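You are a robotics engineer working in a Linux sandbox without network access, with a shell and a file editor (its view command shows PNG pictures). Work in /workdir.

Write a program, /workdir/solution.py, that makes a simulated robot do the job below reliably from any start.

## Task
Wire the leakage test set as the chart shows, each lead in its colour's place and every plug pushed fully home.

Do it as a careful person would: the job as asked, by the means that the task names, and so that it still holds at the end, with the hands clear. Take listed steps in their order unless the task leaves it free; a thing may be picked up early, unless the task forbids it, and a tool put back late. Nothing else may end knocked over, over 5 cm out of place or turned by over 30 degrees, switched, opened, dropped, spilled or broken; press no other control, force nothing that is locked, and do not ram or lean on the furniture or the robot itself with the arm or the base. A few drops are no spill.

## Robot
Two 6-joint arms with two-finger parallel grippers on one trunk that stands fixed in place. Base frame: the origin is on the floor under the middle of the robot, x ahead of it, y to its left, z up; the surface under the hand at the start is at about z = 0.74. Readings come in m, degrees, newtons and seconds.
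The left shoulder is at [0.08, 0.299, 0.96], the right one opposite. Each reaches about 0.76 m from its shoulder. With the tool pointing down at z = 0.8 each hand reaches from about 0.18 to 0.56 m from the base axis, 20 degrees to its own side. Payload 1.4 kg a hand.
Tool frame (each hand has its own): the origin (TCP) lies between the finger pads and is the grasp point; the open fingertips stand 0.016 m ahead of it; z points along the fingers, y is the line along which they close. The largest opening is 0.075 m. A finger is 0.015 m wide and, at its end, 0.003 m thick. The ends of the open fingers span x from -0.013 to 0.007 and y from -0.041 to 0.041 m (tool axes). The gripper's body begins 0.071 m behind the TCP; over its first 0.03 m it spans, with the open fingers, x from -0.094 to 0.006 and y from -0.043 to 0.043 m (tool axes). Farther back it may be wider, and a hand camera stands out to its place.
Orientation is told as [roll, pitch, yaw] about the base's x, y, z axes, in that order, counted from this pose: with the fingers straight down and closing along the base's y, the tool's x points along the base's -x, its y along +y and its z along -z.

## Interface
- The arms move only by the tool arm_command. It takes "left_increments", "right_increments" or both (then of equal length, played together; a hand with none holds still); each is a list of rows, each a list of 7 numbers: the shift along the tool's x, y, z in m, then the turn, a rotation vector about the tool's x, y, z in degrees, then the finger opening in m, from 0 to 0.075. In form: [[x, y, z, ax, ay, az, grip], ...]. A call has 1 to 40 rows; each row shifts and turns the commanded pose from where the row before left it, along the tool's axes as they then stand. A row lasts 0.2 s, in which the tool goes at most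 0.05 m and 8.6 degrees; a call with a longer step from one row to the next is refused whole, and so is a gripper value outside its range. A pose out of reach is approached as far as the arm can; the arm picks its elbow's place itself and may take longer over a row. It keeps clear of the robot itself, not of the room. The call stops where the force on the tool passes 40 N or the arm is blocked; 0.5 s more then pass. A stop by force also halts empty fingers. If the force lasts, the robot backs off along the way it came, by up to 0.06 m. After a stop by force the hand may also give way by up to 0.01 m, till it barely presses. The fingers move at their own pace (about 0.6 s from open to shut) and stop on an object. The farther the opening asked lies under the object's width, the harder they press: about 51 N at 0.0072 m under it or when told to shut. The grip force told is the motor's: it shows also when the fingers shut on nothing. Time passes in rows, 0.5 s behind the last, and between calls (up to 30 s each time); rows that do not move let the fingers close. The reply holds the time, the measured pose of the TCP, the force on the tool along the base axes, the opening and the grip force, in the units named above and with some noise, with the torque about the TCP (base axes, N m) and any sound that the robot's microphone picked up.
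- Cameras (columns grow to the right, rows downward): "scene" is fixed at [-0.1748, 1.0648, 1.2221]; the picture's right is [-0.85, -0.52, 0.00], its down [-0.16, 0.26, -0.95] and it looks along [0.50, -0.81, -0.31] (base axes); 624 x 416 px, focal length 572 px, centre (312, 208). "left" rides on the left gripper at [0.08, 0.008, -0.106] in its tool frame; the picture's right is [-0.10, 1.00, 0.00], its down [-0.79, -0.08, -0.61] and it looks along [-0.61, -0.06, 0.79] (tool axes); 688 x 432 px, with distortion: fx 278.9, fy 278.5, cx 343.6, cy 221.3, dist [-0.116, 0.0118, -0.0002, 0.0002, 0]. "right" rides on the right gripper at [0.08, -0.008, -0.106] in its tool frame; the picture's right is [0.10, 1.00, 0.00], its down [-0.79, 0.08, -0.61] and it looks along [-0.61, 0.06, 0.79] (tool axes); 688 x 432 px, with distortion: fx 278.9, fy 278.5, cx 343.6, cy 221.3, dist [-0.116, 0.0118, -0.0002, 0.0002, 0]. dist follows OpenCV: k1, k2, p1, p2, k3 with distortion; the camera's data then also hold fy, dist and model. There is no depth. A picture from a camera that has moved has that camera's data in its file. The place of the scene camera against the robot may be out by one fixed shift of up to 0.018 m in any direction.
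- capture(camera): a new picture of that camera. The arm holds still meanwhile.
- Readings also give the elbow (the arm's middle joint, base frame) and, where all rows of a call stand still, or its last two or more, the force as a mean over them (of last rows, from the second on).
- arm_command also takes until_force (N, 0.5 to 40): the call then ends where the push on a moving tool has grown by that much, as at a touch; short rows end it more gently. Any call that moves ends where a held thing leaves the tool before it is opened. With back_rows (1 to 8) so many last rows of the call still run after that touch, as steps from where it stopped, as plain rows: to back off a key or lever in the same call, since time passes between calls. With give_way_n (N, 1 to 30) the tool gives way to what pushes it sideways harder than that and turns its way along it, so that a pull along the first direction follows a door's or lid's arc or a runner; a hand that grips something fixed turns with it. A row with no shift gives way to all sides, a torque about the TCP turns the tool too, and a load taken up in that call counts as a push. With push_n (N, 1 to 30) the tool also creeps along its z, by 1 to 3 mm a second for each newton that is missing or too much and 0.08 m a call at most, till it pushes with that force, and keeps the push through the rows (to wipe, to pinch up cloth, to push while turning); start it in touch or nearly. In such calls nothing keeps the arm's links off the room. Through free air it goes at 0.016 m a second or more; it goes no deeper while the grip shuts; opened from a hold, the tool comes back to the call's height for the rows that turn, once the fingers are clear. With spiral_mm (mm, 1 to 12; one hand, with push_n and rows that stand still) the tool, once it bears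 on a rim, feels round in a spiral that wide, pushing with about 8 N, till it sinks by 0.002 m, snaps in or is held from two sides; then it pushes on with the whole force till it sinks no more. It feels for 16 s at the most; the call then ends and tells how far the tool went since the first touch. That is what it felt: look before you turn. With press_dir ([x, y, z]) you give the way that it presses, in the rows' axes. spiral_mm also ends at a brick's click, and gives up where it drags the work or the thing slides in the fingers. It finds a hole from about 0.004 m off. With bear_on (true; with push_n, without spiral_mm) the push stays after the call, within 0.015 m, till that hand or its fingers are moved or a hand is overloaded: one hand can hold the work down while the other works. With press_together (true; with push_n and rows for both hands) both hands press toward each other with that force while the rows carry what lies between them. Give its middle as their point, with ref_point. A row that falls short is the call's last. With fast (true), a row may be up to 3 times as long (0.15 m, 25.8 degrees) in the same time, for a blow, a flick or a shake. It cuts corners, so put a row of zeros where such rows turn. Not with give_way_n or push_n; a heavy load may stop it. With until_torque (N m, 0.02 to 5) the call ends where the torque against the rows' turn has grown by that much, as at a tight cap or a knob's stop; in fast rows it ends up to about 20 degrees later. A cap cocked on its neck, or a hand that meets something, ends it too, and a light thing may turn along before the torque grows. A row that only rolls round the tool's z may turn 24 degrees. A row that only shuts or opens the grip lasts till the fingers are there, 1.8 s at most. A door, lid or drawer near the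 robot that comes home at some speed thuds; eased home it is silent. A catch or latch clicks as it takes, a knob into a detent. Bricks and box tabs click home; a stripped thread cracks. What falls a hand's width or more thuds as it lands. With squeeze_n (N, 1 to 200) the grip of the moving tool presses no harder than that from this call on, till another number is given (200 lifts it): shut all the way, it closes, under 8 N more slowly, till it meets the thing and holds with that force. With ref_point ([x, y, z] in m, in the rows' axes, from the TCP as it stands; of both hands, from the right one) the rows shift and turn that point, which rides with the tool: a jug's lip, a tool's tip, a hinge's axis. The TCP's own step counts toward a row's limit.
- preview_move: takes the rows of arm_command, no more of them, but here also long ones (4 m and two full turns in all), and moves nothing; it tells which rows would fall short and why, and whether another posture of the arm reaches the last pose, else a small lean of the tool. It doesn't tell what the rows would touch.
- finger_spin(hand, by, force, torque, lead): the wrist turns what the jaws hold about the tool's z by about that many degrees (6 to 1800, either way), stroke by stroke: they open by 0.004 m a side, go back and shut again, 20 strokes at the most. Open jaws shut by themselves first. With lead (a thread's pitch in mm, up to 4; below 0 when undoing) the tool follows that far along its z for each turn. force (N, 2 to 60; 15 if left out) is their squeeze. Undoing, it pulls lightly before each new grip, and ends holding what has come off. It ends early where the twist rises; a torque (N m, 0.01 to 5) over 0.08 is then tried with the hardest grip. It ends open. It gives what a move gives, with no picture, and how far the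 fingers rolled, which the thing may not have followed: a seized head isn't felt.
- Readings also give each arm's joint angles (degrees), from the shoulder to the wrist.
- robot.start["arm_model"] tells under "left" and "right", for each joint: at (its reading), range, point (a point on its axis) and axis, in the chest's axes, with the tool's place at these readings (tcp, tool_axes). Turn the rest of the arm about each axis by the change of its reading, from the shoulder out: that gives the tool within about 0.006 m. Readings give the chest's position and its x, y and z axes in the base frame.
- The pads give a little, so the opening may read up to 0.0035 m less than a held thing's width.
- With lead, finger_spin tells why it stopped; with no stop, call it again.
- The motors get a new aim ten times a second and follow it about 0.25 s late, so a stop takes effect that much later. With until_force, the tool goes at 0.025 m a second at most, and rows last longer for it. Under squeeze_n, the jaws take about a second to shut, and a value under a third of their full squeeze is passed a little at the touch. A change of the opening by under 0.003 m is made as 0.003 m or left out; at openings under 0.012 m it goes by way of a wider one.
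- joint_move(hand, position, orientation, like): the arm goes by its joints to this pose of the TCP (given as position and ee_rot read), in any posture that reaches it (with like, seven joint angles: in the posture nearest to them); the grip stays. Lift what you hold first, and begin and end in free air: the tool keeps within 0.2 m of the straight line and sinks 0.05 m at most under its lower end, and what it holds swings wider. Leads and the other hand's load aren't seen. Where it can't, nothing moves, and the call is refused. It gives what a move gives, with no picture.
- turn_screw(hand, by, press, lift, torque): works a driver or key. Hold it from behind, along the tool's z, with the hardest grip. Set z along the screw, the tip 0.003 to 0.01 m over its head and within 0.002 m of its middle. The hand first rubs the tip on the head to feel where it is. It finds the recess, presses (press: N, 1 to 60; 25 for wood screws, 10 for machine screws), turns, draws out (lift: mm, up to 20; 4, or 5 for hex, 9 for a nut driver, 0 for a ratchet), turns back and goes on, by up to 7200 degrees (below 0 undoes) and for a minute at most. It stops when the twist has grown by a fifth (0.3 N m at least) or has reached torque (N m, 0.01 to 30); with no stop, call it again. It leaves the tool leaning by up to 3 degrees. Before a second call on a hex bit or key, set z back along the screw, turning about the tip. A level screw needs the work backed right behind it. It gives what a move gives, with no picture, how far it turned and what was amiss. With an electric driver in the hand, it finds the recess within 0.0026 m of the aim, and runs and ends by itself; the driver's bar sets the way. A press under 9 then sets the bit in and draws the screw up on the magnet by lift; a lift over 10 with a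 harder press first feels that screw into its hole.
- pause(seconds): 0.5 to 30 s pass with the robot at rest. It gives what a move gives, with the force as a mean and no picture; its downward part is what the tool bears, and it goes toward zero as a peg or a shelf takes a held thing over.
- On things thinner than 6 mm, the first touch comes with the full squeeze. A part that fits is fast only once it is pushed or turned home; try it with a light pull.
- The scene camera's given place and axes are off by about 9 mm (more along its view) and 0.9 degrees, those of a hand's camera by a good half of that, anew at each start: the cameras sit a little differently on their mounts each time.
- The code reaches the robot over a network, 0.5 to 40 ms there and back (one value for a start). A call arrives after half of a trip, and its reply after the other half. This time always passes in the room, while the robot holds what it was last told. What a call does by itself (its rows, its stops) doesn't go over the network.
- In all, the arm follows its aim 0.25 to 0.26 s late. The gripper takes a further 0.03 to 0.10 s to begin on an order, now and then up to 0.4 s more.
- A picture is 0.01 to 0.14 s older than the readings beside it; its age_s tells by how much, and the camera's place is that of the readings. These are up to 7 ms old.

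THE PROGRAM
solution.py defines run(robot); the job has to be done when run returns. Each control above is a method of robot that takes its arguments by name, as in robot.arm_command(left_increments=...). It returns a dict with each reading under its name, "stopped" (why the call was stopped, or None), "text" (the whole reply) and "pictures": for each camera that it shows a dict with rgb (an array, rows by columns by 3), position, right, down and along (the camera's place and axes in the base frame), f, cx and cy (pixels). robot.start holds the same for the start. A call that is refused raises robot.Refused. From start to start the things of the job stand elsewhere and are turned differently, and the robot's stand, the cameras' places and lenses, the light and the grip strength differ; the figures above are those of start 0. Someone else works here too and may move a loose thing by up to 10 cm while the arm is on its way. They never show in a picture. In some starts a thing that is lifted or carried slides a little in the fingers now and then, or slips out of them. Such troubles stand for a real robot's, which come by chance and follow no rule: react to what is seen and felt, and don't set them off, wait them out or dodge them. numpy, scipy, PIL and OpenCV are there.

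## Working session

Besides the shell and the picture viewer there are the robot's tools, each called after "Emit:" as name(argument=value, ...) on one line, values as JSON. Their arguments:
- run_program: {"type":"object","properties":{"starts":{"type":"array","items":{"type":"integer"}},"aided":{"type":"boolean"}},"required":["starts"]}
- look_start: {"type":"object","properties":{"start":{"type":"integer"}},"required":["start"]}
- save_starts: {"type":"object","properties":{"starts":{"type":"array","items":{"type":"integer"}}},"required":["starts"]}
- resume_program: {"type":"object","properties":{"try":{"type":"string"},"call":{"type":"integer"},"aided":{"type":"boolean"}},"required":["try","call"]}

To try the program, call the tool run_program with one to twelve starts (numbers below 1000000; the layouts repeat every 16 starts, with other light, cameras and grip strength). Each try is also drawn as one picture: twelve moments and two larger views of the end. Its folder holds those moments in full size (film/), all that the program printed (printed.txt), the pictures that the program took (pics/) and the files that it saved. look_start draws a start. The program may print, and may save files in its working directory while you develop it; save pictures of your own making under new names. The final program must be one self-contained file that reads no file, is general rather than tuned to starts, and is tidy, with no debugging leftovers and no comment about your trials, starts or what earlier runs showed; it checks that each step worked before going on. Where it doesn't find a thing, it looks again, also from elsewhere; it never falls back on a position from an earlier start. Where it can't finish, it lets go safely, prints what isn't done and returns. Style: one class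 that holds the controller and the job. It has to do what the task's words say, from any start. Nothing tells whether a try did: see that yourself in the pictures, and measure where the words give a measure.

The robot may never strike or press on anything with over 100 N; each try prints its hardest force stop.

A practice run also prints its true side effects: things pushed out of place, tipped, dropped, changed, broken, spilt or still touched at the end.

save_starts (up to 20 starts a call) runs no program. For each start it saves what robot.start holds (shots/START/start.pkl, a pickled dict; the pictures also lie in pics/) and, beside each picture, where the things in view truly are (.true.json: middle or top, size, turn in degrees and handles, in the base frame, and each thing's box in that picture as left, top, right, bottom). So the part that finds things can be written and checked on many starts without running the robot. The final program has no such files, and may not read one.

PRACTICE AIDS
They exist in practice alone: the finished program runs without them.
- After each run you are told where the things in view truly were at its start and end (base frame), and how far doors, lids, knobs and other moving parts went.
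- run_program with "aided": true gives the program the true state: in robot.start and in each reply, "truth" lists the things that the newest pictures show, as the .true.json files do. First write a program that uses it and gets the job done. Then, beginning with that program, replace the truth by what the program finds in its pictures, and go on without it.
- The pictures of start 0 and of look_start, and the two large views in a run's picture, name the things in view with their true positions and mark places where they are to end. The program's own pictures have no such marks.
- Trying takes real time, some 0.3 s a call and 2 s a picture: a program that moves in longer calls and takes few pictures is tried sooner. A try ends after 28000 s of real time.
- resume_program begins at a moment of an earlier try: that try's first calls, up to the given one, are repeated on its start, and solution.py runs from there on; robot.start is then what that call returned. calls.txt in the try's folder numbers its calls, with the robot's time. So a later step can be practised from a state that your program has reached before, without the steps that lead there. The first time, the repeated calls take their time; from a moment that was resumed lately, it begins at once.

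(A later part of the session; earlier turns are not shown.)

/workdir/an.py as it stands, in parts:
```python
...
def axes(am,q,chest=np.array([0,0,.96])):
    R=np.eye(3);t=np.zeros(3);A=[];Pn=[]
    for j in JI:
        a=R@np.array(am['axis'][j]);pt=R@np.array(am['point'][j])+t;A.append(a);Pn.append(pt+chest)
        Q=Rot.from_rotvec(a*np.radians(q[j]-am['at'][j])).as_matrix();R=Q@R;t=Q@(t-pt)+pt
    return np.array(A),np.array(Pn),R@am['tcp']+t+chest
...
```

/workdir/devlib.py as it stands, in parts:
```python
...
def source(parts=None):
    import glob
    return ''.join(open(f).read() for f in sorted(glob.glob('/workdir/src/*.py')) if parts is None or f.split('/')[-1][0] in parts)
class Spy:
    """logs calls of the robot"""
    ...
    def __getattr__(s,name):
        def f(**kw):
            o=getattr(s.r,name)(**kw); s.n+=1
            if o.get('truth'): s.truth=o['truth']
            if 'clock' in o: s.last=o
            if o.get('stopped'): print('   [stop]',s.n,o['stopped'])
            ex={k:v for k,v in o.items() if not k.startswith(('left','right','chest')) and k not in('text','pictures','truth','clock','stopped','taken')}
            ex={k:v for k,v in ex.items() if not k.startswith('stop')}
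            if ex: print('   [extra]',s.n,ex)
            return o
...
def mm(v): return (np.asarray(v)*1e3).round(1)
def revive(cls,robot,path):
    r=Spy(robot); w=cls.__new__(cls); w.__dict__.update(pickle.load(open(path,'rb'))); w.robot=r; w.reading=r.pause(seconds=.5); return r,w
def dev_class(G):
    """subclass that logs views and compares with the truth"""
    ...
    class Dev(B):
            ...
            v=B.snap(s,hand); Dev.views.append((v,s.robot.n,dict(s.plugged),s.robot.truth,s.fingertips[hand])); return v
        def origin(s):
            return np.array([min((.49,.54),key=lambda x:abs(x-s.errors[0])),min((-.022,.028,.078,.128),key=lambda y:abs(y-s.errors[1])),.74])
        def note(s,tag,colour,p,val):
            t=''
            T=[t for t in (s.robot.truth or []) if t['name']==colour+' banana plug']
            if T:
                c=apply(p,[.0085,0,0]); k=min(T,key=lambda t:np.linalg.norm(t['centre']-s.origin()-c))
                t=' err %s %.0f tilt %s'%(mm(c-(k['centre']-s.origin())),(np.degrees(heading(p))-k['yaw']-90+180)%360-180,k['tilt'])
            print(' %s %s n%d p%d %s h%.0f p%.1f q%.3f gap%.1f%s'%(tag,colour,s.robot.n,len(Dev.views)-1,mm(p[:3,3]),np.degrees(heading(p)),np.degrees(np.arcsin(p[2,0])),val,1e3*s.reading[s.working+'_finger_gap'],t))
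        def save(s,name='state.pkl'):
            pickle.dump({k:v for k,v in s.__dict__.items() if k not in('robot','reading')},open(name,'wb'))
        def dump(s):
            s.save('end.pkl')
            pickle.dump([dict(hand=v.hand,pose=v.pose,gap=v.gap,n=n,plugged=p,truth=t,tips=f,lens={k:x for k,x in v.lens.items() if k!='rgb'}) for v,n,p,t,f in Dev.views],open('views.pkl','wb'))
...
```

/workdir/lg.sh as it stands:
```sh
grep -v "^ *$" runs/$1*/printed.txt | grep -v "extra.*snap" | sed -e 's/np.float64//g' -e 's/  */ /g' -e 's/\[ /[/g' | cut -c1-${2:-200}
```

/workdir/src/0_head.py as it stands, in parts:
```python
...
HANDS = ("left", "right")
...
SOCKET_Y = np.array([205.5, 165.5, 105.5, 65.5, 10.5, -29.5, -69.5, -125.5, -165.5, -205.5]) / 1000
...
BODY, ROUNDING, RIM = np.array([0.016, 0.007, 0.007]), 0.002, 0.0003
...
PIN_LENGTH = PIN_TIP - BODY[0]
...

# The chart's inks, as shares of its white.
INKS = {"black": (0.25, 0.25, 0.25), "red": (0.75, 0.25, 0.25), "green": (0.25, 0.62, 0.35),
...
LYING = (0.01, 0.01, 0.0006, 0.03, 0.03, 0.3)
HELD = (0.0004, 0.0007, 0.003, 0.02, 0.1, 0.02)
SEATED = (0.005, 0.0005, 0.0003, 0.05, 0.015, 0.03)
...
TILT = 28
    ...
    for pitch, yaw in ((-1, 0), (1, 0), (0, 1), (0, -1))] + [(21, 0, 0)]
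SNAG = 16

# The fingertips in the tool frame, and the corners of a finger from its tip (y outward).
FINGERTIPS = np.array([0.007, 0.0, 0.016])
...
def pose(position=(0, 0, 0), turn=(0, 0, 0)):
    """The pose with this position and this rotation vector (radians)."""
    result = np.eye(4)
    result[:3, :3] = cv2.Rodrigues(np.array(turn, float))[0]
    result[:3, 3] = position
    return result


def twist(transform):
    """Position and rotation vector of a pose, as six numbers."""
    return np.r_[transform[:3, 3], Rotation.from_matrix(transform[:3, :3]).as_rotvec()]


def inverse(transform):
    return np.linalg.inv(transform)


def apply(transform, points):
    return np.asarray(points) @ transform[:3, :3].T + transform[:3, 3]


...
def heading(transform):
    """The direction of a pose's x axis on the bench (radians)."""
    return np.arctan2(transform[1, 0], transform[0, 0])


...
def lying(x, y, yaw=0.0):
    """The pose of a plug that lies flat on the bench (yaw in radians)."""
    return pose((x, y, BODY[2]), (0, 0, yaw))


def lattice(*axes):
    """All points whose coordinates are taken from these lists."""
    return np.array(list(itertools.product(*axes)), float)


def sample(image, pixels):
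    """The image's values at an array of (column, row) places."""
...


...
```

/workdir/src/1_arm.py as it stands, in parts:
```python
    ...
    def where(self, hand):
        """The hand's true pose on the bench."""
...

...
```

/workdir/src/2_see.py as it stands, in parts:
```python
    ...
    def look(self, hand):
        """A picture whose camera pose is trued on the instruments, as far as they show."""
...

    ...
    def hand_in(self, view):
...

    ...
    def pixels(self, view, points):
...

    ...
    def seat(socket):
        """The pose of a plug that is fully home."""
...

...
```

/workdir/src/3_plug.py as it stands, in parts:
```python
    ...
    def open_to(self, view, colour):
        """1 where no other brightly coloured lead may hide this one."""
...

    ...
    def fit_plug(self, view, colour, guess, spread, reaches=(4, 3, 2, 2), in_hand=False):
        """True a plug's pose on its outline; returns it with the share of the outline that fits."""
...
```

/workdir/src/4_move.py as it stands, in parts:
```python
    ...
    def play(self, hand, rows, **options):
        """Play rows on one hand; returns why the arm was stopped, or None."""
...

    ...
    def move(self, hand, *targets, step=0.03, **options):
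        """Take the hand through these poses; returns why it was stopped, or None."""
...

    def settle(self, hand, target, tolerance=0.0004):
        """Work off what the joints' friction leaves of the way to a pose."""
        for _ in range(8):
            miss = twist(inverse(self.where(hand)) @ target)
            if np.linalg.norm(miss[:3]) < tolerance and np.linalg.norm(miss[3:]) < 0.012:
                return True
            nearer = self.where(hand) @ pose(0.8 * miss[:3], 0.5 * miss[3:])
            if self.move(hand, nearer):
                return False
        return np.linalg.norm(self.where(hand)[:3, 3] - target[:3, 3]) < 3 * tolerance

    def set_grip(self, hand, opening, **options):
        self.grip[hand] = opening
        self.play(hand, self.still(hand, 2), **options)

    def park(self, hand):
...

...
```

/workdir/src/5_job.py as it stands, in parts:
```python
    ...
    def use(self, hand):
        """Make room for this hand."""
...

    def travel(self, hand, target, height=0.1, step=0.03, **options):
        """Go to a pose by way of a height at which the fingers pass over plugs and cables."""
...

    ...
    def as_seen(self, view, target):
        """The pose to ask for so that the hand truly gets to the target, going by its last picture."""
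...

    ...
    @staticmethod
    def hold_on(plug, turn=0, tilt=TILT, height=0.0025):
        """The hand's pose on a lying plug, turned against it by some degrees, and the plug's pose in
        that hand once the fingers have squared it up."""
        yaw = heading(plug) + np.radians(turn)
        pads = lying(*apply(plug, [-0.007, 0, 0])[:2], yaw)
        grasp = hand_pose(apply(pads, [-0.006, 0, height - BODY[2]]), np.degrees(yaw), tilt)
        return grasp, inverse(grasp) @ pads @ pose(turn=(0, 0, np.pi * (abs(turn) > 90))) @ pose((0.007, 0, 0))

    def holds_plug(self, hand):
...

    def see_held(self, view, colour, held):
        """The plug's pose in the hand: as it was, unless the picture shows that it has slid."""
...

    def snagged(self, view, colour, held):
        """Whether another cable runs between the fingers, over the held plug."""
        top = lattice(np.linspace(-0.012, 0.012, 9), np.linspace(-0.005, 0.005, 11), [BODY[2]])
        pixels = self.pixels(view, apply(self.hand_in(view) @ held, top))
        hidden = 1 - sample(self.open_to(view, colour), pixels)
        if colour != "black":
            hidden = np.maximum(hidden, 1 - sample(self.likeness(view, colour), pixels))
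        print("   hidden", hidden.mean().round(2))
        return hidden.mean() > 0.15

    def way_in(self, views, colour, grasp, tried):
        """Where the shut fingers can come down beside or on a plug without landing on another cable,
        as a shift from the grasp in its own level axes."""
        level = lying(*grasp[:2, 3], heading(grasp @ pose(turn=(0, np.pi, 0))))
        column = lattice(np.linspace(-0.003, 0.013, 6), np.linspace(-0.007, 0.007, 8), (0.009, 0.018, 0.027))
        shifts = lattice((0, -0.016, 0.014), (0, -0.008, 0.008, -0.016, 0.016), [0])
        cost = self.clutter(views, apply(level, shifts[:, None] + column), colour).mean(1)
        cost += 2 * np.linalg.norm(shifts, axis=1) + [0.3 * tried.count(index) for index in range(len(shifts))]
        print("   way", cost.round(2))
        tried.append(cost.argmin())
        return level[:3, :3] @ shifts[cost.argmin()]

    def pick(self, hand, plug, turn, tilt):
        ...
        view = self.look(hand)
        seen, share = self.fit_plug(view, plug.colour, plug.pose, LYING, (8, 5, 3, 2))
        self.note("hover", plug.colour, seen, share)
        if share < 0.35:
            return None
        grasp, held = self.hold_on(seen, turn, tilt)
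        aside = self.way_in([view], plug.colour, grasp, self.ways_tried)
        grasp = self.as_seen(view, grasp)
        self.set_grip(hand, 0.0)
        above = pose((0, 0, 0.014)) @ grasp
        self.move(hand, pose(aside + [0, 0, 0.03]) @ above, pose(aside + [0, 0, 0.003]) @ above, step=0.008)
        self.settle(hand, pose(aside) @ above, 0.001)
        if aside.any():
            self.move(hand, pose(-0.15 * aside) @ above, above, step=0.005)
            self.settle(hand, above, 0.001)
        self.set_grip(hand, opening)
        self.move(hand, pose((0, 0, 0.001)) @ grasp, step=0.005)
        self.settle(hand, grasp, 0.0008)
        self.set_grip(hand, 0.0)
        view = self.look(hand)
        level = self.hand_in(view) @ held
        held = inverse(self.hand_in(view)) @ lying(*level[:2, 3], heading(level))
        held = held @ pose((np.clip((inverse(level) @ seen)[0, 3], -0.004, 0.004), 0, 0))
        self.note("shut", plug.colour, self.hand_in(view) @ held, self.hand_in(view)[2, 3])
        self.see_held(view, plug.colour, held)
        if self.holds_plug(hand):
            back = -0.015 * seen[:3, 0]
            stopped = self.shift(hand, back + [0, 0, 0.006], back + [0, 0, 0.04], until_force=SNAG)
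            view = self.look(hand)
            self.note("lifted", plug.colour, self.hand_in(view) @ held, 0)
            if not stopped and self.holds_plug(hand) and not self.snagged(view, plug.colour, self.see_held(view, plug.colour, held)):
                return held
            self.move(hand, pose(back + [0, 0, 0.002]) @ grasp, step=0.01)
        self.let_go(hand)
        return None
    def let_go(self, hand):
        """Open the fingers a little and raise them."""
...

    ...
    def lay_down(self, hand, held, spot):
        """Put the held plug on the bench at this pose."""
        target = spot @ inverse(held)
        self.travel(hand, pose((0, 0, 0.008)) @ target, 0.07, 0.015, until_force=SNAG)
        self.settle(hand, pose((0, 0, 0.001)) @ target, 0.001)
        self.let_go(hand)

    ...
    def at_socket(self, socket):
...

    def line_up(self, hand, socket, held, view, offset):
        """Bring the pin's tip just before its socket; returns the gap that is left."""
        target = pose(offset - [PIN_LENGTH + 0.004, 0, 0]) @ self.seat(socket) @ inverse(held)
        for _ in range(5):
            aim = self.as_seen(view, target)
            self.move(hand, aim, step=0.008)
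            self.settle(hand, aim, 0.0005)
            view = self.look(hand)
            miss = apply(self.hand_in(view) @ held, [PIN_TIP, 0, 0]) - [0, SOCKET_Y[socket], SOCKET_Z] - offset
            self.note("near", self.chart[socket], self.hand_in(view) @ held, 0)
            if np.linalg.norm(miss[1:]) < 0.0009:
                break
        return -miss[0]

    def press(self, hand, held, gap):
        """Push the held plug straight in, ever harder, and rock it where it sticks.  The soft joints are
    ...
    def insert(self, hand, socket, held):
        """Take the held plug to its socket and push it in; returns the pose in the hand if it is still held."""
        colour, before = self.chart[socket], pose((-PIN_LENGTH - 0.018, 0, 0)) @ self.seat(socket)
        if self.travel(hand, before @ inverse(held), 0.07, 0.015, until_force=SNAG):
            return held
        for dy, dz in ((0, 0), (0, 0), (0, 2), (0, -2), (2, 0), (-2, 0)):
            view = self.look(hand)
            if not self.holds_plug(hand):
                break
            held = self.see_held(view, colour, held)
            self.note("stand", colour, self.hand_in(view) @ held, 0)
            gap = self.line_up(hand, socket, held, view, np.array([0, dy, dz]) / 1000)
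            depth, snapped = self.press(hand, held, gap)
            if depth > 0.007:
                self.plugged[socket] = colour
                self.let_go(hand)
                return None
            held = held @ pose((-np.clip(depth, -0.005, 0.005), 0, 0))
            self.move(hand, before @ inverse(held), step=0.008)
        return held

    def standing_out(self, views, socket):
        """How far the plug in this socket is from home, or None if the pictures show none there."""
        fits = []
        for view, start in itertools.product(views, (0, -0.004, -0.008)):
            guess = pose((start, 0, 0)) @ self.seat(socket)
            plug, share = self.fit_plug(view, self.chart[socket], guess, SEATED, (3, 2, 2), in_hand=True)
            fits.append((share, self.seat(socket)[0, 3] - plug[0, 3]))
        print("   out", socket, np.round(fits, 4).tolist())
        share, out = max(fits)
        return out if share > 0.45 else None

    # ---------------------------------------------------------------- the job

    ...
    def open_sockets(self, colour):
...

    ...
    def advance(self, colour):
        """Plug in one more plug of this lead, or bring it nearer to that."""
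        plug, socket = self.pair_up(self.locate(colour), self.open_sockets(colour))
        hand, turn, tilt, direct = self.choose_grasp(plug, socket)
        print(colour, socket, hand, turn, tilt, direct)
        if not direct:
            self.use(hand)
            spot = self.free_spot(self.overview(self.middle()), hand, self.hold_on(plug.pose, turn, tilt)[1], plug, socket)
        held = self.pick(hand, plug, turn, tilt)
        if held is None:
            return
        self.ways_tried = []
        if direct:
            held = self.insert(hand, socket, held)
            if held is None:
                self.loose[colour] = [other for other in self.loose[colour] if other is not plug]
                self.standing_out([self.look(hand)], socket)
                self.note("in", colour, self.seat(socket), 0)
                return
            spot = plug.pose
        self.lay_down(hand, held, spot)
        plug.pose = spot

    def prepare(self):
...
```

View /workdir/v/m.png

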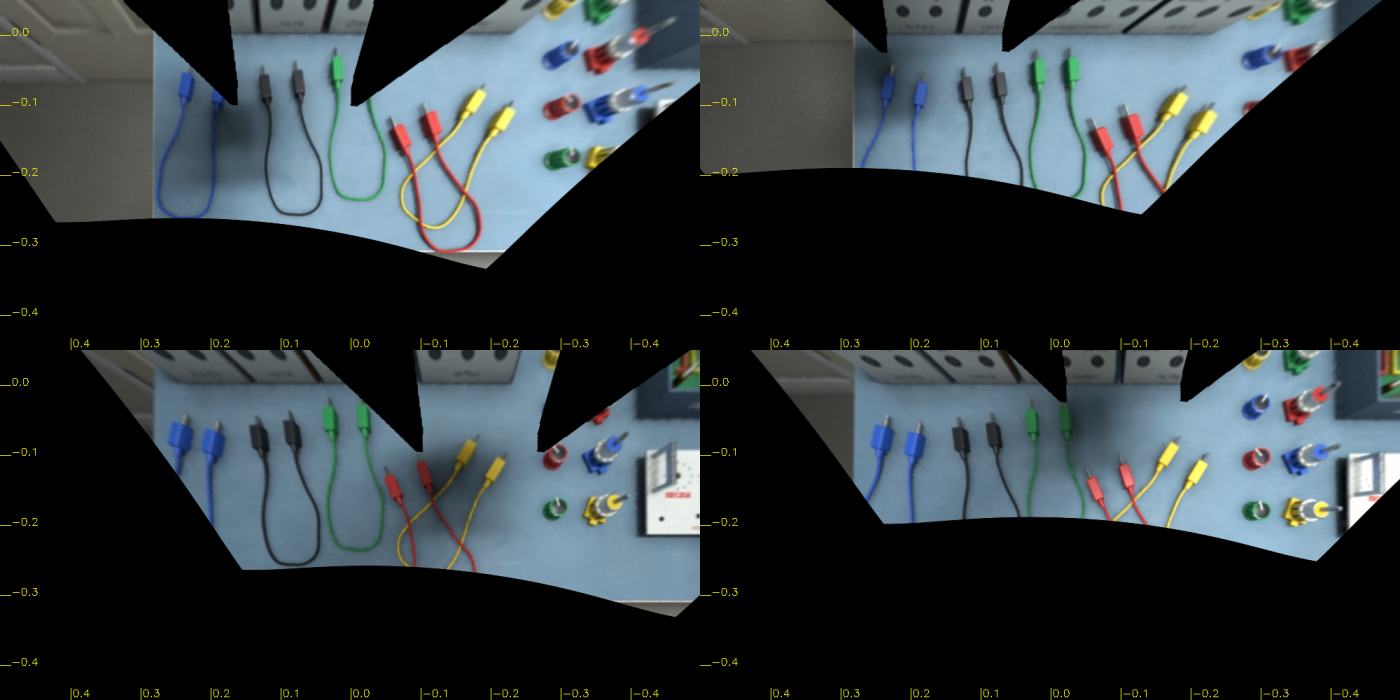

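```bash
cd /workdir; export OMP_NUM_THREADS=1; python3 - <<'E'
import re
s=open('devlib.py').read()
s=s.replace("""        def origin(s):""","""        def play(s,hand,rows,**o):
            st=B.play(s,hand,rows,**o); import sys as _s
            f=_s._getframe(1); names=[]
            while f and f.f_code.co_name not in('run',): names.append(f.f_code.co_name); f=f.f_back
            h=s.where(hand)
            print(s.robot.n,'%.1f'%s.reading['clock'],hand[0],'<'.join(names[:4]),len(rows),mm(h[:3,3]),np.round(s.reading[hand+'_ft_force']).astype(int),'g%.1f'%(1e3*s.reading[hand+'_finger_gap']),'STOP' if st else '',file=open('trace.txt','a'))
            return st
        def origin(s):""")
s=s.replace("print('   [stop]',s.n,o['stopped'])","print('   [stop]',s.n,o['stopped'].split('(the readings')[0].split('; the comm')[0])")
open('devlib.py','w').write(s)
s=open('src/5_job.py').read()
a=s.index("    def snagged("); b=s.index("    def way_in(")
s=s[:a]+'''    def snagged(self, view, colour, held):
        """Whether another cable runs between the fingers, over the held plug."""
        top = lattice(np.linspace(-0.014, 0.010, 9), np.linspace(-0.005, 0.005, 11), [BODY[2]])
        hidden = 1 - sample(self.open_to(view, colour), self.pixels(view, apply(self.hand_in(view) @ held, top)))
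        print("   hidden", hidden.mean().round(2))
        return hidden.mean() > 0.15

'''+s[b:]
a=s.index("        self.set_grip(hand, 0.0)\n        above"); b=s.index('        self.note("shut"')
s=s[:a]+'''        self.set_grip(hand, 0.0)
        above = pose((0, 0, 0.021)) @ grasp
        self.move(hand, pose(aside + [0, 0, 0.025]) @ above, pose(aside + [0, 0, 0.002]) @ above, step=0.008)
        if aside.any():
            self.settle(hand, pose(aside) @ above, 0.0015)
            self.move(hand, above, step=0.005)
        self.settle(hand, above, 0.0012)
        self.set_grip(hand, opening)
        self.move(hand, pose((0, 0, 0.002)) @ grasp, step=0.005)
        self.settle(hand, grasp, 0.001)
        self.set_grip(hand, 0.0)
        view = self.look(hand)
        level = self.hand_in(view) @ held
        level = lying(*level[:2, 3], heading(level))
        seen, share = self.fit_plug(view, plug.colour, level, SQUARED, (8, 5, 3, 2), in_hand=True)
        self.note("level", plug.colour, level, 0)
        self.note("seen", plug.colour, seen, share)
        held = inverse(self.hand_in(view)) @ level @ pose(((inverse(level) @ seen)[0, 3], 0, 0))
'''+s[b:]
s=s.replace("        self.see_held(view, plug.colour, held)\n        if self.holds_plug(hand):","        if self.holds_plug(hand):")
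open('src/5_job.py','w').write(s)
s=open('src/0_head.py').read()
s=s.replace("HELD = (","SQUARED = (0.006, 0.001, 0.0002, 0.02, 0.02, 0.02)\nHELD = (")
open('src/0_head.py','w').write(s)
E
cat > solution.py <<'E'
import sys,traceback; sys.path.insert(0,'/workdir')
from devlib import *
exec(source())
def run(robot):
    r,w=revive(dev_class(globals()),robot,'/workdir/runs/012_start1/state.pkl'); r.n=49
    try:
        for c in ('red','green'):
            for k in range(3):
                if w.open_sockets(c): w.advance(c); w.save('state%d.pkl'%r.n)
    except Exception: traceback.print_exc(file=sys.stdout)
    w.dump(); print(' '*3000,w.plugged)
E
```

```text
(no output)
```

Emit:
resume_program(try="012_start1", call=48, aided=true)

```text
start 1: the program ran to its end; ended at 321 s after 196 calls; force stops 0; side effects: none; picture: runs/013_start1/film.png
truly, at the start (base frame, m): blue test lead middle [0.349, 0.356, 0.743]; blue banana plug middle [0.469, 0.356, 0.747], turned -102.0 degrees; blue banana plug middle [0.46, 0.311, 0.747], turned -102.0 degrees; black test lead middle [0.353, 0.21, 0.743]; black banana plug middle [0.466, 0.249, 0.747], turned -82.0 degrees; black banana plug middle [0.473, 0.204, 0.747], turned -82.0 degrees; green test lead middle [0.375, 0.12, 0.743]; green banana plug middle [0.491, 0.15, 0.747], turned -86.0 degrees; green banana plug middle [0.494, 0.104, 0.747], turned -86.0 degrees; red test lead middle [0.297, 0.001, 0.745]; red banana plug middle [0.398, 0.066, 0.747], turned -66.0 degrees; red banana plug middle [0.416, 0.022, 0.747], turned -72.0 degrees; yellow test lead middle [0.332, 0.001, 0.743]; yellow banana plug middle [0.444, -0.042, 0.747], turned -122.0 degrees; yellow banana plug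 middle [0.42, -0.081, 0.747], turned -121.0 degrees; dial panel middle [0.38, -0.388, 0.768], turned -90.0 degrees
truly, at the end (base frame, m): blue test lead middle [0.349, 0.356, 0.743]; blue banana plug middle [0.469, 0.356, 0.747], turned -102.0 degrees; blue banana plug middle [0.46, 0.311, 0.747], turned -102.0 degrees; black test lead middle [0.353, 0.21, 0.743]; black banana plug middle [0.466, 0.249, 0.747], turned -82.0 degrees; black banana plug middle [0.473, 0.204, 0.747], turned -82.0 degrees; green test lead middle [0.416, 0.027, 0.761]; green banana plug middle [0.532, 0.058, 0.78], turned -90.0 degrees; green banana plug middle [0.532, 0.002, 0.78], turned -90.0 degrees; red test lead middle [0.417, 0.267, 0.76]; red banana plug middle [0.532, 0.293, 0.78], turned -90.0 degrees; red banana plug middle [0.532, 0.233, 0.78], turned -90.0 degrees; yellow test lead middle [0.332, 0.001, 0.743]; yellow banana plug middle [0.444, -0.042, 0.747], turned -122.0 degrees; yellow banana plug middle [0.42, -0.081, 0.747], turned -121.0 degrees; blue pointer knob middle [0.504, -0.16, 0.749], turned -120.0 degrees
                                                                                                                                                                                                                                                                                                                                                                                                                                                                                                                                                                                                                                                                                                                                                                                                                                                                                                                                                                                                                                                                                                                                                                                                                                                                                                         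                                                                                                                                                                                                                                                                                                                                                                                                                                                                                                                                                                                                                                                                                                                                                                                                                                                                                                                                                                                                                                                                                                                                                                                                                                              {1: 'red', 2: 'red', 7: 'green', 6: 'green'}
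```

```bash
cd /workdir; ./lg.sh 013 170 | grep -v "near\|found"; head -24 runs/013*/trace.txt | sed 's/  */ /g'
```

```text
red 1 left 0 28 True
 hover red n56 p2 [-148.8 -64.8 7.2] h24 p0.7 q0.974 gap23.7 err [1. 0.7 0.3] -0 tilt 89
 way [0.01 0.03 0.15 0.04 0.39 0.05 0.05 0.21 0.05 0.43 0.04 0.04 0.08 0.05 0.27]
 level red n68 p3 [-149.8 -61.5 7. ] h24 p0.0 q0.000 gap13.2 err [1. 0.9 -0. ] -0 tilt 90
 seen red n68 p3 [-148.4 -62. 7. ] h24 p0.4 q0.855 gap13.2 err [2.4 0.5 0.1] -0 tilt 90
 shut red n68 p3 [-148.8 -61. 7. ] h24 p-0.0 q0.004 gap13.2 err [2. 1.4 -0. ] -0 tilt 90
 lifted red n70 p4 [-160.2 -66.9 40.1] h24 p0.1 q0.000 gap13.2 err [2.6 1.6 0.1] -1 tilt 90
 slide [-0. -1. 0.1] [-0.2 0.2 -0.2] 0.72
 hidden 0.0
 slide [-0.1 -1. 0.6] [0.2 -1.1 -0.2] 0.87
 stand red n72 p5 [-52.8 163.5 41.6] h-0 p-0.3 q0.000 gap13.2 err [3.7 0.5 -1.4] -0 tilt 89
 press 0/0/0:1.6(-2,0,-0) 4/0/0:4.5(-0,-1,-1) 7/0/0:7.5(-5,-1,-4) 10/0/0:12.4(-6,0,-5) 12/0/0:14.8(-11,-1,-2) 14/0/0:15.8(-14,0,1) 16/0/0:16.6(-17,-0,2) 18/0/0:20.8(-18,1
 out 1 [[0.9474, -0.0008], [0.8816, -0.0008], [0.5325, 0.0046]]
 in red n95 p7 [-16. 165.5 40. ] h0 p0.0 q0.000 gap24.0 err [0.5 0.5 -0. ] 0 tilt 90
red 2 left 0 28 True
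 hover red n102 p10 [-123.7 -93.4 7.2] h-67 p1.2 q0.947 gap24.0 err [0.6 -1.2 0.3] -0 tilt 90
 way [0.03 0.03 0.04 0.06 0.04 0.06 0.05 0.11 0.05 0.11 0.08 0.13 0.06 0.2 0.05]
 level red n111 p11 [-123.2 -94. 7. ] h-67 p0.0 q0.000 gap12.9 err [1.1 -0.9 -0. ] -0 tilt 90
 seen red n111 p11 [-123.4 -95.9 7. ] h-67 p0.2 q0.711 gap12.9 err [0.9 -2.7 0.1] 0 tilt 90
 shut red n111 p11 [-122.6 -95.5 7. ] h-67 p0.0 q0.004 gap12.9 err [1.7 -2.3 -0. ] -0 tilt 90
 lifted red n113 p12 [-129.6 -79.5 43.2] h-67 p-0.4 q0.000 gap12.9 err [1.7 -2.3 0.2] -0 tilt 89
 slide [-0. -0.8 0.3] [-0. 1.4 -1.3] 0.75
 hidden 0.02
 slide [-0. -1. 0.3] [-0. -0.7 -0.4] 0.9
 stand red n115 p13 [-50.4 103.1 42.3] h-0 p-0.1 q0.000 gap12.9 err [3.1 1. -0.8] -0 tilt 90
 press 0/0/0:1.6(-2,1,0) 4/0/0:3.2(-5,-0,-1) 7/0/0:3.1(-8,1,0) 10/0/0:3.7(-12,0,-1) 12/0/0:3.7(-17,1,1) False
 slide [0.1 -0.5 2.2] [-0.1 0.8 -0.8] 0.84
 stand red n127 p15 [-50.9 107. 40.8] h0 p-0.8 q0.000 gap12.9 err [-0.4 1. 0.6] 0 tilt 90
 press 0/0/0:1.3(0,-0,0) 4/0/0:4.8(-4,-0,0) 7/0/0:10.2(0,-1,-4) 10/0/0:11.9(-11,0,1) 12/0/0:12.9(-12,0,3) 14/0/0:13.4(-15,1,0) 16/0/0:17.8(-18,0,-2) 18/0/0:17.7(-22,1,2) 
 out 2 [[0.9868, -0.0004], [0.9737, -0.0004], [0.5789, 0.0029]]
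 in red n149 p18 [-16. 105.5 40. ] h0 p0.0 q0.000 gap24.0 err [0.5 0.5 -0. ] 0 tilt 90
green 7 left 0 28 True
 hover green n156 p21 [-54.3 -24.1 7. ] h3 p0.1 q0.947 gap24.0 err [0.2 0.4 -0. ] -1 tilt 90
 way [0.01 0.03 0.08 0.04 0.11 0.04 0.04 0.15 0.05 0.2 0.06 0.07 0.06 0.08 0.08]
 level green n164 p22 [-54.6 -21.7 7. ] h3 p0.0 q0.000 gap12.9 err [-0.1 0.7 -0. ] 0 tilt 90
 seen green n164 p22 [-53.2 -22.5 7. ] h2 p0.4 q0.818 gap12.9 err [1.3 -0.2 0.1] -1 tilt 90
 shut green n164 p22 [-53.2 -21.7 7. ] h3 p-0.0 q0.003 gap12.9 err [1.2 0.8 -0. ] 0 tilt 90
 lifted green n166 p23 [-67.5 -23.3 42.8] h3 p-0.2 q0.000 gap12.9 err [2. 0.2 -0.3] 0 tilt 90
 slide [0. -0.7 -0.1] [-0.3 -0.5 -0.3] 0.74
 hidden 0.0
 slide [0. -0.8 -0.1] [-0.1 -0.9 -0.5] 0.78
 stand green n168 p24 [-50.2 -123.4 41.6] h0 p0.2 q0.000 gap12.9 err [1.3 0.6 -0.3] 0 tilt 90
 press 0/0/0:2.2(-2,2,0) 4/0/0:5.0(-4,1,-2) 7/0/0:9.0(-8,2,-3) 10/0/0:14.4(-10,1,-2) 12/0/0:16.4(-15,0,1) 14/0/0:17.4(-18,0,-0) 16/0/0:21.2(-17,1,-1) 18/0/0:21.7(-17,-4,3
 out 7 [[0.9737, -0.0003], [0.9605, -0.0003], [0.5455, 0.0028]]
 in green n204 p28 [-16. -125.5 40. ] h0 p0.0 q0.000 gap24.0 err [0.5 0.5 -0. ] 0 tilt 90
green 6 left 0 28 True
 hover green n211 p31 [-56.1 20.3 6.9] h14 p-0.3 q0.947 gap24.3 err [1.1 0.5 -0.1] -1 tilt 90
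 way [0.01 0.03 0.1 0.04 0.28 0.04 0.04 0.19 0.05 0.39 0.07 0.08 0.09 0.09 0.16]
 level green n221 p32 [-56.4 22.3 7. ] h15 p0.0 q0.000 gap12.9 err [0.8 0.4 -0. ] -0 tilt 90
 seen green n221 p32 [-56.4 21.6 7. ] h14 p0.1 q0.818 gap12.9 err [0.9 -0.4 -0. ] -1 tilt 90
 shut green n221 p32 [-56.5 22.3 7. ] h15 p0.0 q0.003 gap12.9 err [0.7 0.4 -0. ] -0 tilt 90
 lifted green n223 p33 [-73. 18.4 43.7] h15 p-0.2 q0.000 gap12.9 err [1.2 0.6 -0.3] -0 tilt 90
 slide [0. -0.6 -0. ] [-0.2 -0.3 -0.1] 0.75
 hidden 0.0
 slide [0. -0.7 -0.1] [-0.1 -0.8 -0.4] 0.78
 stand green n225 p34 [-51.8 -68.6 42.5] h0 p-0.0 q0.000 gap12.9 err [1.7 0.4 -0.5] -1 tilt 90
 press 0/0/0:1.8(-3,1,0) 4/0/0:2.6(-5,2,-1) 7/0/0:5.6(-7,0,-4) 10/0/0:12.5(-5,-1,-1) 12/0/0:14.3(-16,1,2) 14/0/0:15.1(-11,-3,2) 16/0/0:19.1(-18,3,-4) 18/0/0:19.4(-22,1,2)
 out 6 [[0.9737, -0.0003], [0.9737, -0.0003], [0.5584, 0.0034]]
 in green n244 p37 [-16. -69.5 40. ] h0 p0.0 q0.000 gap24.0 err [0.5 0.5 -0. ] 0 tilt 90
 {1: 'red', 2: 'red', 7: 'green', 6: 'green'}
50 64.3 l set_grip<overview<locate<advance 2 [-118.6 -94. 150.4] [-1 1 0] g75.0 
51 65.9 l move<travel<overview<locate 5 [-190.9 -121.4 146.4] [-2 1 0] g75.0 
53 67.7 l move<travel<overview<locate 6 [-122.1 -51.6 150.5] [-2 1 -1] g75.0 
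55 71.7 l move<travel<pick<advance 9 [-160.5 -70.4 54.4] [0 0 1] g23.7 
57 72.9 l set_grip<pick<advance 2 [-160.3 -70.2 54. ] [-1 -1 0] g0.0 
58 74.5 l move<pick<advance 5 [-160.4 -70.5 25. ] [0 0 1] g0.0 
59 75.4 l move<settle<pick<advance 2 [-159.1 -69.6 23.9] [-1 1 1] g0.0 
60 76.4 l move<settle<pick<advance 2 [-160.9 -69.4 22.7] [-1 0 2] g0.0 
61 77.5 l set_grip<pick<advance 2 [-161. -69.5 22.8] [0 0 1] g24.0 
62 79.1 l move<pick<advance 5 [-159.8 -70.1 4.7] [0 0 2] g24.0 
63 80.0 l move<settle<pick<advance 2 [-160.4 -70.5 3.6] [-1 0 5] g24.0 
64 81.0 l move<settle<pick<advance 2 [-160.4 -70.3 3.3] [-1 1 7] g24.0 
65 82.0 l move<settle<pick<advance 2 [-160.2 -69.7 3.1] [-3 2 10] g24.0 
66 82.9 l move<settle<pick<advance 2 [-160.3 -69.7 2.7] [-4 0 13] g24.0 
67 84.0 l set_grip<pick<advance 2 [-161.8 -66.1 2.6] [-3 0 12] g13.2 
69 86.9 l move<shift<pick<advance 6 [-173.3 -74.2 37.2] [ 0 0 -1] g13.2 
71 100.7 l move<travel<insert<advance 25 [-66.9 164.1 38.4] [0 0 1] g13.2 
73 102.1 l move<line_up<insert<advance 4 [-50.2 165.4 36.5] [-2 0 0] g13.2 
74 103.0 l move<settle<line_up<insert 2 [-50.5 166.5 35.8] [2 0 0] g13.2 
75 104.0 l move<settle<line_up<insert 2 [-51.4 166.1 35.8] [ 2 0 -1] g13.2 
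76 105.0 l move<settle<line_up<insert 2 [-51.5 166.6 36.7] [-1 0 0] g13.2 
77 105.9 l move<settle<line_up<insert 2 [-50.3 166.2 37.8] [1 0 1] g13.2 
78 106.9 l move<settle<line_up<insert 2 [-51.7 165.4 36.8] [2 0 0] g12.9 
79 107.8 l move<settle<line_up<insert 2 [-51.4 166.8 36.4] [-1 0 0] g12.9 
```

```bash
cd /workdir; export OMP_NUM_THREADS=1; python3 - <<'E'
s=open('src/4_move.py').read()
a=s.index("    def settle("); b=s.index("    def set_grip(")
s=s[:a]+'''    def settle(self, hand, target, tolerance):
        """Work off what the joints' friction leaves of the way to a pose; tolerance goes by the bench's axes."""
        for _ in range(8):
            here = self.where(hand)
            miss = twist(inverse(here) @ target)
            if np.all(np.abs(here[:3, 3] - target[:3, 3]) < tolerance) and np.linalg.norm(miss[3:]) < 0.012:
                break
            if self.move(hand, here @ pose(0.7 * miss[:3], 0.5 * miss[3:])):
                break

'''+s[b:]
open('src/4_move.py','w').write(s)
s=open('src/5_job.py').read()
s=s.replace("tilt=TILT, height=0.0025):","tilt=TILT, height=0.0045):")
a=s.index("        self.set_grip(hand, 0.0)\n        above"); b=s.index('        self.note("shut"')
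s=s[:a]+'''        self.set_grip(hand, 0.0)
        above = pose((0, 0, 0.02)) @ grasp
        self.move(hand, pose(aside + [0, 0, 0.025]) @ above, pose(aside + [0, 0, 0.001]) @ above, step=0.008)
        if aside.any():
            self.settle(hand, pose(aside) @ above, 0.002)
            self.move(hand, above, step=0.005)
        self.settle(hand, above, 0.0015)
        self.set_grip(hand, opening)
        self.move(hand, pose((0, 0, 0.001)) @ grasp, step=0.005)
        self.settle(hand, grasp, 0.0013)
        self.set_grip(hand, 0.0)
        view = self.look(hand)
        level = self.hand_in(view) @ held
        level = lying(*level[:2, 3], heading(level))
        level = level @ pose((np.clip((inverse(level) @ seen)[0, 3], -0.004, 0.004), 0, 0))
        seen, share = self.fit_plug(view, plug.colour, level, SQUARED, (8, 5, 3, 2), in_hand=True)
        self.note("seen", plug.colour, seen, share)
        pushed = (inverse(level) @ seen)[0, 3]
        held = inverse(self.hand_in(view)) @ level @ pose((pushed * (abs(pushed) > 0.003), 0, 0))
'''+s[b:]
s=s.replace("self.settle(hand, pose((0, 0, 0.001)) @ target, 0.001)","self.settle(hand, pose((0, 0, 0.001)) @ target, (0.004, 0.004, 0.0015))")
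s=s.replace("self.settle(hand, aim, 0.0005)","self.settle(hand, aim, (0.0015, 0.0005, 0.0005))")
s=s.replace("for dy, dz in ((0, 0), (0, 0), (0, 2), (0, -2), (2, 0), (-2, 0)):","for dy, dz in ((0, 0), (0, 0), (0, 2), (0, -2)):")
a=s.index("    def standing_out("); b=s.index("    # ---------------------------------------------------------------- the job")
s=s[:a]+'''    def hand_for(self, socket):
        """The hand to work at a socket: the one in use if it reaches well."""
        spare = {hand: self.spare(hand, self.at_socket(socket)) for hand in HANDS}
        return self.working if spare[self.working] > 8 else max(spare, key=spare.get)

    def look_at(self, socket, aside=0.0):
        """A picture of a socket and its neighbours from close above."""
        hand = self.hand_for(socket)
        self.use(hand)
        self.grip[hand] = 0.024
        self.travel(hand, pose((-0.01, aside, 0.06)) @ self.at_socket(socket))
        return self.look(hand)

    def standing_out(self, view, socket):
        """How far the plug in this socket is from home, or None if the picture shows none there."""
        fits = []
        for start in (0, -0.004, -0.008, -0.012):
            guess = pose((start, 0, 0)) @ self.seat(socket)
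            plug, share = self.fit_plug(view, self.chart[socket], guess, SEATED, (3, 2, 2), in_hand=True)
            fits.append((share, self.seat(socket)[0, 3] - plug[0, 3]))
        print("   out", socket, np.round(fits, 4).tolist())
        share, out = max(fits)
        return out if share > 0.55 else None

    def push_home(self, view, socket, out):
        """Take hold of a plug that stands out of its socket and push it in."""
        hand, held = view.hand, self.hold_on(lying(0, 0))[1]
        grasp = self.as_seen(view, pose((-out, 0, 0)) @ self.at_socket(socket))
        self.move(hand, pose((0, 0, 0.02)) @ grasp, step=0.01)
        self.settle(hand, pose((0, 0, 0.02)) @ grasp, 0.0015)
        self.move(hand, grasp, step=0.005)
        self.settle(hand, grasp, (0.0015, 0.0007, 0.0015))
        self.set_grip(hand, 0.0)
        if self.holds_plug(hand):
            self.press(hand, held, out - PIN_LENGTH)
        self.let_go(hand)

    def secure(self, socket):
        """See that the plug in this socket is fully home, or strike it off the list if it has come out."""
        out = None
        for aside in (0.0, 0.025, -0.025, 0.0):
            view = self.look_at(socket, aside)
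            out = self.standing_out(view, socket)
            self.note("in", self.chart[socket], self.seat(socket), 0)
            if out is not None:
                if out < HOME:
                    return True
                self.push_home(view, socket, out)
        if out is None:
            del self.plugged[socket]
        return False

    def inspect(self):
        """Check all plugs once more; returns the sockets that are not as they should be."""
        faulty = [socket for socket in range(10) if socket not in self.plugged]
        groups = [(0, 1), (2, 3), (4, 5, 6), (7, 8, 9)]
        for group in groups if self.working == "left" else groups[::-1]:
            view = self.look_at(group[1], SOCKET_Y[list(group)].mean() - SOCKET_Y[group[1]])
            for socket in set(group) & set(self.plugged):
                out = self.standing_out(view, socket)
                if (out is None or out >= HOME) and not self.secure(socket):
                    faulty.append(socket)
        return sorted(faulty)

'''+s[b:]
s=s.replace('''                self.standing_out([self.look(hand)], socket)
                self.note("in", colour, self.seat(socket), 0)
''','''                self.secure(socket)
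''')
s+='''
    def wire(self):
        """Plug the leads in and check them; returns the sockets that are not done."""
        for _ in range(3):
            for colour in ORDER:
                try:
                    for _ in range(6):
                        if self.open_sockets(colour):
                            self.advance(colour)
                except self.Stuck as reason:
                    print("Put off:", reason)
            faulty = self.inspect()
            if not faulty:
                break
        return faulty
'''
open('src/5_job.py','w').write(s)
s=open('src/0_head.py').read()
s=s.replace("SNAG = 16\n","SNAG = 16\nHOME = 0.0015  # m that a plug may seem to stand out\n")
s=s.replace("# The chart's inks",'''# The order in which the leads come to lie least over plugs that are still to be taken.
ORDER = ("red", "green", "yellow", "blue", "black")

# The chart's inks''')
open('src/0_head.py','w').write(s)
s=open('devlib.py').read()
s=s.replace("""        def origin(s):""","""        def advance(s,c):
            s.save('state%d.pkl'%s.robot.n); s.count=getattr(s,'count',0)+1
            if s.count>getattr(s,'limit',20): raise RuntimeError('limit')
            return B.advance(s,c)
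        def origin(s):""")
open('devlib.py','w').write(s)
E
cat > full.py <<'E'
import sys,traceback,time; sys.path.insert(0,'/workdir')
from devlib import *
exec(source())
def run(robot):
    t0=time.time(); r=Spy(robot); w=dev_class(globals())(r); f=None
    try:
        w.prepare(); print(w.chart,r.n)
        f=w.wire(); w.park(w.working)
    except Exception: traceback.print_exc(file=sys.stdout)
    w.dump(); print('real',time.time()-t0,time.process_time()); print(' '*3000,'faulty',f)
E
cp full.py solution.py; python3 -c "import solution"
```

```text
(no output)
```

Emit:
run_program(starts=[1,3,7,8], aided=true)

```text
start 1: the program ran to its end; ended at 981 s after 582 calls; force stops 0; side effects: none; picture: runs/014_start1/film.png
truly, at the start (base frame, m): blue test lead middle [0.349, 0.356, 0.743]; blue banana plug middle [0.469, 0.356, 0.747], turned -102.0 degrees; blue banana plug middle [0.46, 0.311, 0.747], turned -102.0 degrees; black test lead middle [0.353, 0.21, 0.743]; black banana plug middle [0.466, 0.249, 0.747], turned -82.0 degrees; black banana plug middle [0.473, 0.204, 0.747], turned -82.0 degrees; green test lead middle [0.375, 0.12, 0.743]; green banana plug middle [0.491, 0.15, 0.747], turned -86.0 degrees; green banana plug middle [0.494, 0.104, 0.747], turned -86.0 degrees; red test lead middle [0.297, 0.001, 0.745]; red banana plug middle [0.398, 0.066, 0.747], turned -66.0 degrees; red banana plug middle [0.416, 0.022, 0.747], turned -72.0 degrees; yellow test lead middle [0.332, 0.001, 0.743]; yellow banana plug middle [0.444, -0.042, 0.747], turned -122.0 degrees; yellow banana plug middle [0.42, -0.081, 0.747], turned -121.0 degrees; dial panel middle [0.38, -0.388, 0.768], turned -90.0 degrees
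truly, at the end (base frame, m): blue test lead middle [0.462, 0.051, 0.776]; blue banana plug middle [0.532, 0.098, 0.78], turned -90.0 degrees; blue banana plug middle [0.532, -0.078, 0.78], turned 90.0 degrees; black test lead middle [0.424, 0.233, 0.759]; black banana plug middle [0.532, 0.333, 0.78], turned -90.0 degrees; black banana plug middle [0.532, 0.138, 0.78], turned -90.0 degrees; green test lead middle [0.418, 0.039, 0.758]; green banana plug middle [0.532, 0.058, 0.78], turned -90.0 degrees; green banana plug middle [0.532, 0.002, 0.78], turned -90.0 degrees; red test lead middle [0.469, 0.193, 0.778]; red banana plug middle [0.532, 0.293, 0.78], turned -90.0 degrees; red banana plug middle [0.531, 0.233, 0.78], turned -90.0 degrees; yellow test lead middle [0.43, 0.075, 0.761]; yellow banana plug middle [0.532, 0.193, 0.78], turned -90.0 degrees; yellow banana plug middle [0.532, -0.038, 0.78], turned -91.0 degrees; dial panel middle [0.38, -0.388, 0.768], turned -90.0 degrees
                                                                                                                                                                                                                                                                                                                                                                                                                                                                                                                                                                                                                                                                                                                                                                                                                                                                                                                                                                                                                                                                                                                                                                                                                                                                                                                                                                                                                                             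                                                                                                                                                                                                                                                                                                                                                                                                                                                                                                                                                                                                                                                                                                                                                                                                                                                                                                                                                                                                                                                                                                                                             faulty []

start 3: the program did not end by itself; ended at 487 s after 334 calls; force stops 0; side effects: lk black lead a is still touched; picture: runs/014_start3/film.png
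truly, at the start (base frame, m): blue test lead middle [0.308, 0.147, 0.743]; blue banana plug middle [0.421, 0.189, 0.747], turned -81.0 degrees; blue banana plug middle [0.427, 0.144, 0.747], turned -83.0 degrees; black test lead middle [0.304, 0.079, 0.744]; black banana plug middle [0.422, 0.1, 0.747], turned -89.0 degrees; black banana plug middle [0.422, 0.053, 0.747], turned -95.0 degrees; green test lead middle [0.362, -0.049, 0.743]; green banana plug middle [0.472, 0.0, 0.747], turned -77.0 degrees; green banana plug middle [0.482, -0.045, 0.747], turned -77.0 degrees; red test lead middle [0.325, -0.145, 0.743]; red banana plug middle [0.432, -0.09, 0.747], turned -74.0 degrees; red banana plug middle [0.444, -0.134, 0.747], turned -74.0 degrees; yellow test lead middle [0.319, -0.206, 0.744]; yellow banana plug middle [0.44, -0.211, 0.747], turned -102.0 degrees; yellow banana plug middle [0.427, -0.256, 0.747], turned -103.0 degrees; green pointer knob middle [0.36, -0.31, 0.749], turned -75.0 degrees
truly, at the end (base frame, m): blue test lead middle [0.389, 0.009, 0.771]; blue banana plug middle [0.532, -0.052, 0.78], turned -90.0 degrees; blue banana plug middle [0.429, 0.135, 0.747], turned -140.0 degrees; black test lead middle [0.304, 0.07, 0.743]; black banana plug middle [0.422, 0.1, 0.747], turned -84.0 degrees; black banana plug middle [0.422, 0.053, 0.747], turned -95.0 degrees; green test lead middle [0.418, -0.117, 0.759]; green banana plug middle [0.533, -0.092, 0.78], turned -90.0 degrees; green banana plug middle [0.533, -0.148, 0.78], turned -90.0 degrees; red test lead middle [0.416, 0.112, 0.762]; red banana plug middle [0.532, 0.143, 0.78], turned -90.0 degrees; red banana plug middle [0.532, 0.083, 0.78], turned -90.0 degrees;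 yellow test lead middle [0.429, -0.072, 0.764]; yellow banana plug middle [0.532, 0.043, 0.78], turned -90.0 degrees; yellow banana plug middle [0.533, -0.188, 0.78], turned -90.0 degrees; red pointer knob middle [0.432, -0.31, 0.749], turned -50.0 degrees
2 -0.8] 0 tilt 90
 near yellow n266 p74 [ -36.3 -165.7   40.8] h-0 p0.3 q0.000 gap12.9 err [ 0.2  0.3 -1.2] -0 tilt 90
 near yellow n269 p75 [ -37.1 -165.6   40.1] h0 p-0.1 q0.000 gap12.9 err [ 0.4  0.4 -1. ] 0 tilt 90
   [extra] 276 {'heard': 'snap'}
   press 0/0/0:1.8(-3,-0,1) 4/0/0:4.3(-4,-1,-2) 7/0/0:6.7(-7,0,-2) 10/0/0:12.2(-9,-1,-3) 12/0/0:13.3(-8,1,3) 14/0/0:14.5(-15,0,1) 16/0/0:18.9(-13,-0,-4) 18/0/0:18.6(-19,-1,3) True
   out 8 [[0.9605, -0.0001], [0.6753, 0.0051], [0.6753, 0.0052], [0.5, 0.0076]]
 in yellow n282 p76 [ -16.  -165.5   40. ] h0 p0.0 q0.000 gap23.8 err [-0.5  0.5 -0. ] 0 tilt 90
 found blue n288 p78 [-126.8  210.5    7. ] h9 p-0.1 q0.957 gap74.9 err [ 0.6  0.8 -0. ] 0 tilt 90
 found blue n288 p78 [-120.4  165.     6.9] h7 p-0.2 q0.885 gap74.9 err [ 1.   0.  -0.1] -1 tilt 90
blue 5 left 0 28 True
 hover blue n290 p79 [-126.6  210.     7.1] h9 p0.7 q0.974 gap23.8 err [0.8 0.4 0.2] 0 tilt 90
   way [0.02 0.03 0.07 0.07 0.1  0.04 0.04 0.15 0.26 0.28 0.05 0.04 0.05 0.05 0.05]
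 seen blue n297 p80 [-125.9  209.4    7.1] h10 p0.9 q0.675 gap12.9 err [1.5 0.8 0.2] 1 tilt 90
 shut blue n297 p80 [-126.6  210.1    7. ] h9 p0.0 q0.005 gap12.9 err [ 0.8  1.5 -0. ] 0 tilt 90
 lifted blue n299 p81 [-142.8  208.1   45. ] h9 p-0.3 q0.000 gap12.9 err [ 1.6  1.5 -0. ] 0 tilt 90
   slide [-0.1 -0.7  0.2] [ 0.3 -1.7 -0.5] 0.74
   hidden 0.0
   slide [-0.1 -0.7  0.1] [ 0.2 -1.5 -0.5] 0.7
 stand blue n301 p82 [-50.6 -28.6  42.3] h0 p0.1 q0.000 gap12.9 err [ 1.9  0.4 -0.7] 0 tilt 90
 near blue n304 p83 [-37.4 -31.7  39.5] h-0 p0.1 q0.000 gap12.9 err [ 2.1  0.2 -1.5] -0 tilt 90
 near blue n309 p84 [-37.1 -29.3  40.3] h0 p-0.1 q0.000 gap12.9 err [ 2.4  0.7 -0.7] 0 tilt 90
   [extra] 316 {'heard': 'snap'}
   press 0/0/0:2.6(-4,2,0) 4/0/0:4.3(-6,1,-1) 7/0/0:9.1(-8,2,-4) 10/0/0:14.7(-12,2,-1) 12/0/0:16.1(-14,0,2) 14/0/0:17.2(-16,-1,-0) 16/0/0:21.2(-17,0,-2) 18/0/0:21.9(-20,-2,1) True
   out 5 [[0.9737, -0.0006], [0.9737, -0.0006], [0.5584, 0.0074], [0.5325, 0.0079]]
 in blue n322 p85 [-16.  -29.5  40. ] h0 p0.0 q0.000 gap23.8 err [ 0.5  0.5 -0. ] 0 tilt 90
 found blue n327 p87 [-115.5  148.6    7.1] h38 p-0.1 q0.885 gap74.5 err [ 1.2 -0.1  0. ] 95 tilt 89
 found blue n327 p87 [-128.6  -24.     7. ] h-163 p0.1 q0.301 gap74.5 err [-128.7    3.6  -33. ] -163 tilt 90
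blue 9 right 0 28 True
 hover blue n330 p88 [-116.6  149.6    7.2] h37 p0.5 q0.961 gap23.8 err [0.2 0.8 0.3] 94 tilt 89
   way [0.03 0.04 0.18 0.09 0.37 0.1  0.2  0.23 0.44 0.26 0.08 0.05 0.17 0.05 0.29]

start 7: the program ran to its end; ended at 844 s after 534 calls; force stops 1, the hardest at 41 N; side effects: none; picture: runs/014_start7/film.png
truly, at the start (base frame, m): blue test lead middle [0.238, 0.28, 0.744]; blue banana plug middle [0.339, 0.351, 0.747], turned -68.0 degrees; blue banana plug middle [0.35, 0.308, 0.747], turned -62.0 degrees; black test lead middle [0.242, 0.255, 0.746]; black banana plug middle [0.364, 0.254, 0.747], turned -101.0 degrees; black banana plug middle [0.352, 0.21, 0.747], turned -101.0 degrees; green test lead middle [0.26, 0.119, 0.744]; green banana plug middle [0.376, 0.151, 0.747], turned -86.0 degrees; green banana plug middle [0.379, 0.105, 0.747], turned -86.0 degrees; red test lead middle [0.267, 0.06, 0.743]; red banana plug middle [0.387, 0.063, 0.747], turned -100.0 degrees; red banana plug middle [0.379, 0.017, 0.747], turned -100.0 degrees; yellow test lead middle [0.305, -0.07, 0.743]; yellow banana plug middle [0.422, -0.043, 0.747], turned -88.0 degrees; yellow banana plug middle [0.423, -0.089, 0.747], turned -88.0 degrees; green pointer knob middle [0.31, -0.16, 0.749], turned -75.0 degrees
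truly, at the end (base frame, m): blue test lead middle [0.424, 0.045, 0.782]; blue banana plug middle [0.482, 0.098, 0.78], turned -91.0 degrees; blue banana plug middle [0.482, -0.078, 0.78], turned 89.0 degrees; black test lead middle [0.423, 0.185, 0.776]; black banana plug middle [0.482, 0.138, 0.78], turned -87.0 degrees; black banana plug middle [0.482, 0.333, 0.78], turned 90.0 degrees; green test lead middle [0.37, 0.026, 0.773]; green banana plug middle [0.482, 0.058, 0.78], turned 156.0 degrees; green banana plug middle [0.482, 0.002, 0.78], turned 90.0 degrees; red test lead middle [0.367, 0.259, 0.759]; red banana plug middle [0.482, 0.293, 0.78], turned -90.0 degrees; red banana plug middle [0.482, 0.233, 0.78], turned -90.0 degrees; yellow test lead middle [0.382, 0.075, 0.755]; yellow banana plug middle [0.482, 0.193, 0.78], turned -89.0 degrees; yellow banana plug middle [0.482, -0.038, 0.78], turned -90.0 degrees; dial panel middle [0.33, -0.388, 0.768], turned -90.0 degrees
                                                                                                                                                                                                                                                                                                                                                                                                                                                                                                                                                                                                                                                                                                                                                                                                                                                                                                                                                                                                                                                                                                                                                                                                                                                                                                                                                                                                                                               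                                                                                                                                                                                                                                                                                                                                                                                                                                                                                                                                                                                                                                                                                                                                                                                                                                                                                                                                                                                                                                                                                                                                           faulty []

start 8: the simulator could not run this start; take another
```

```bash
cd /workdir; ls runs | tail -4; for d in runs/014*; do grep -h "^real\|Put off\|Error" $d/printed.txt; done
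```

```text
014_start1
014_start3
014_start7
014_start8
real 2478.84285569191 152.694525097
real 2282.7217724323273 172.646140805
```

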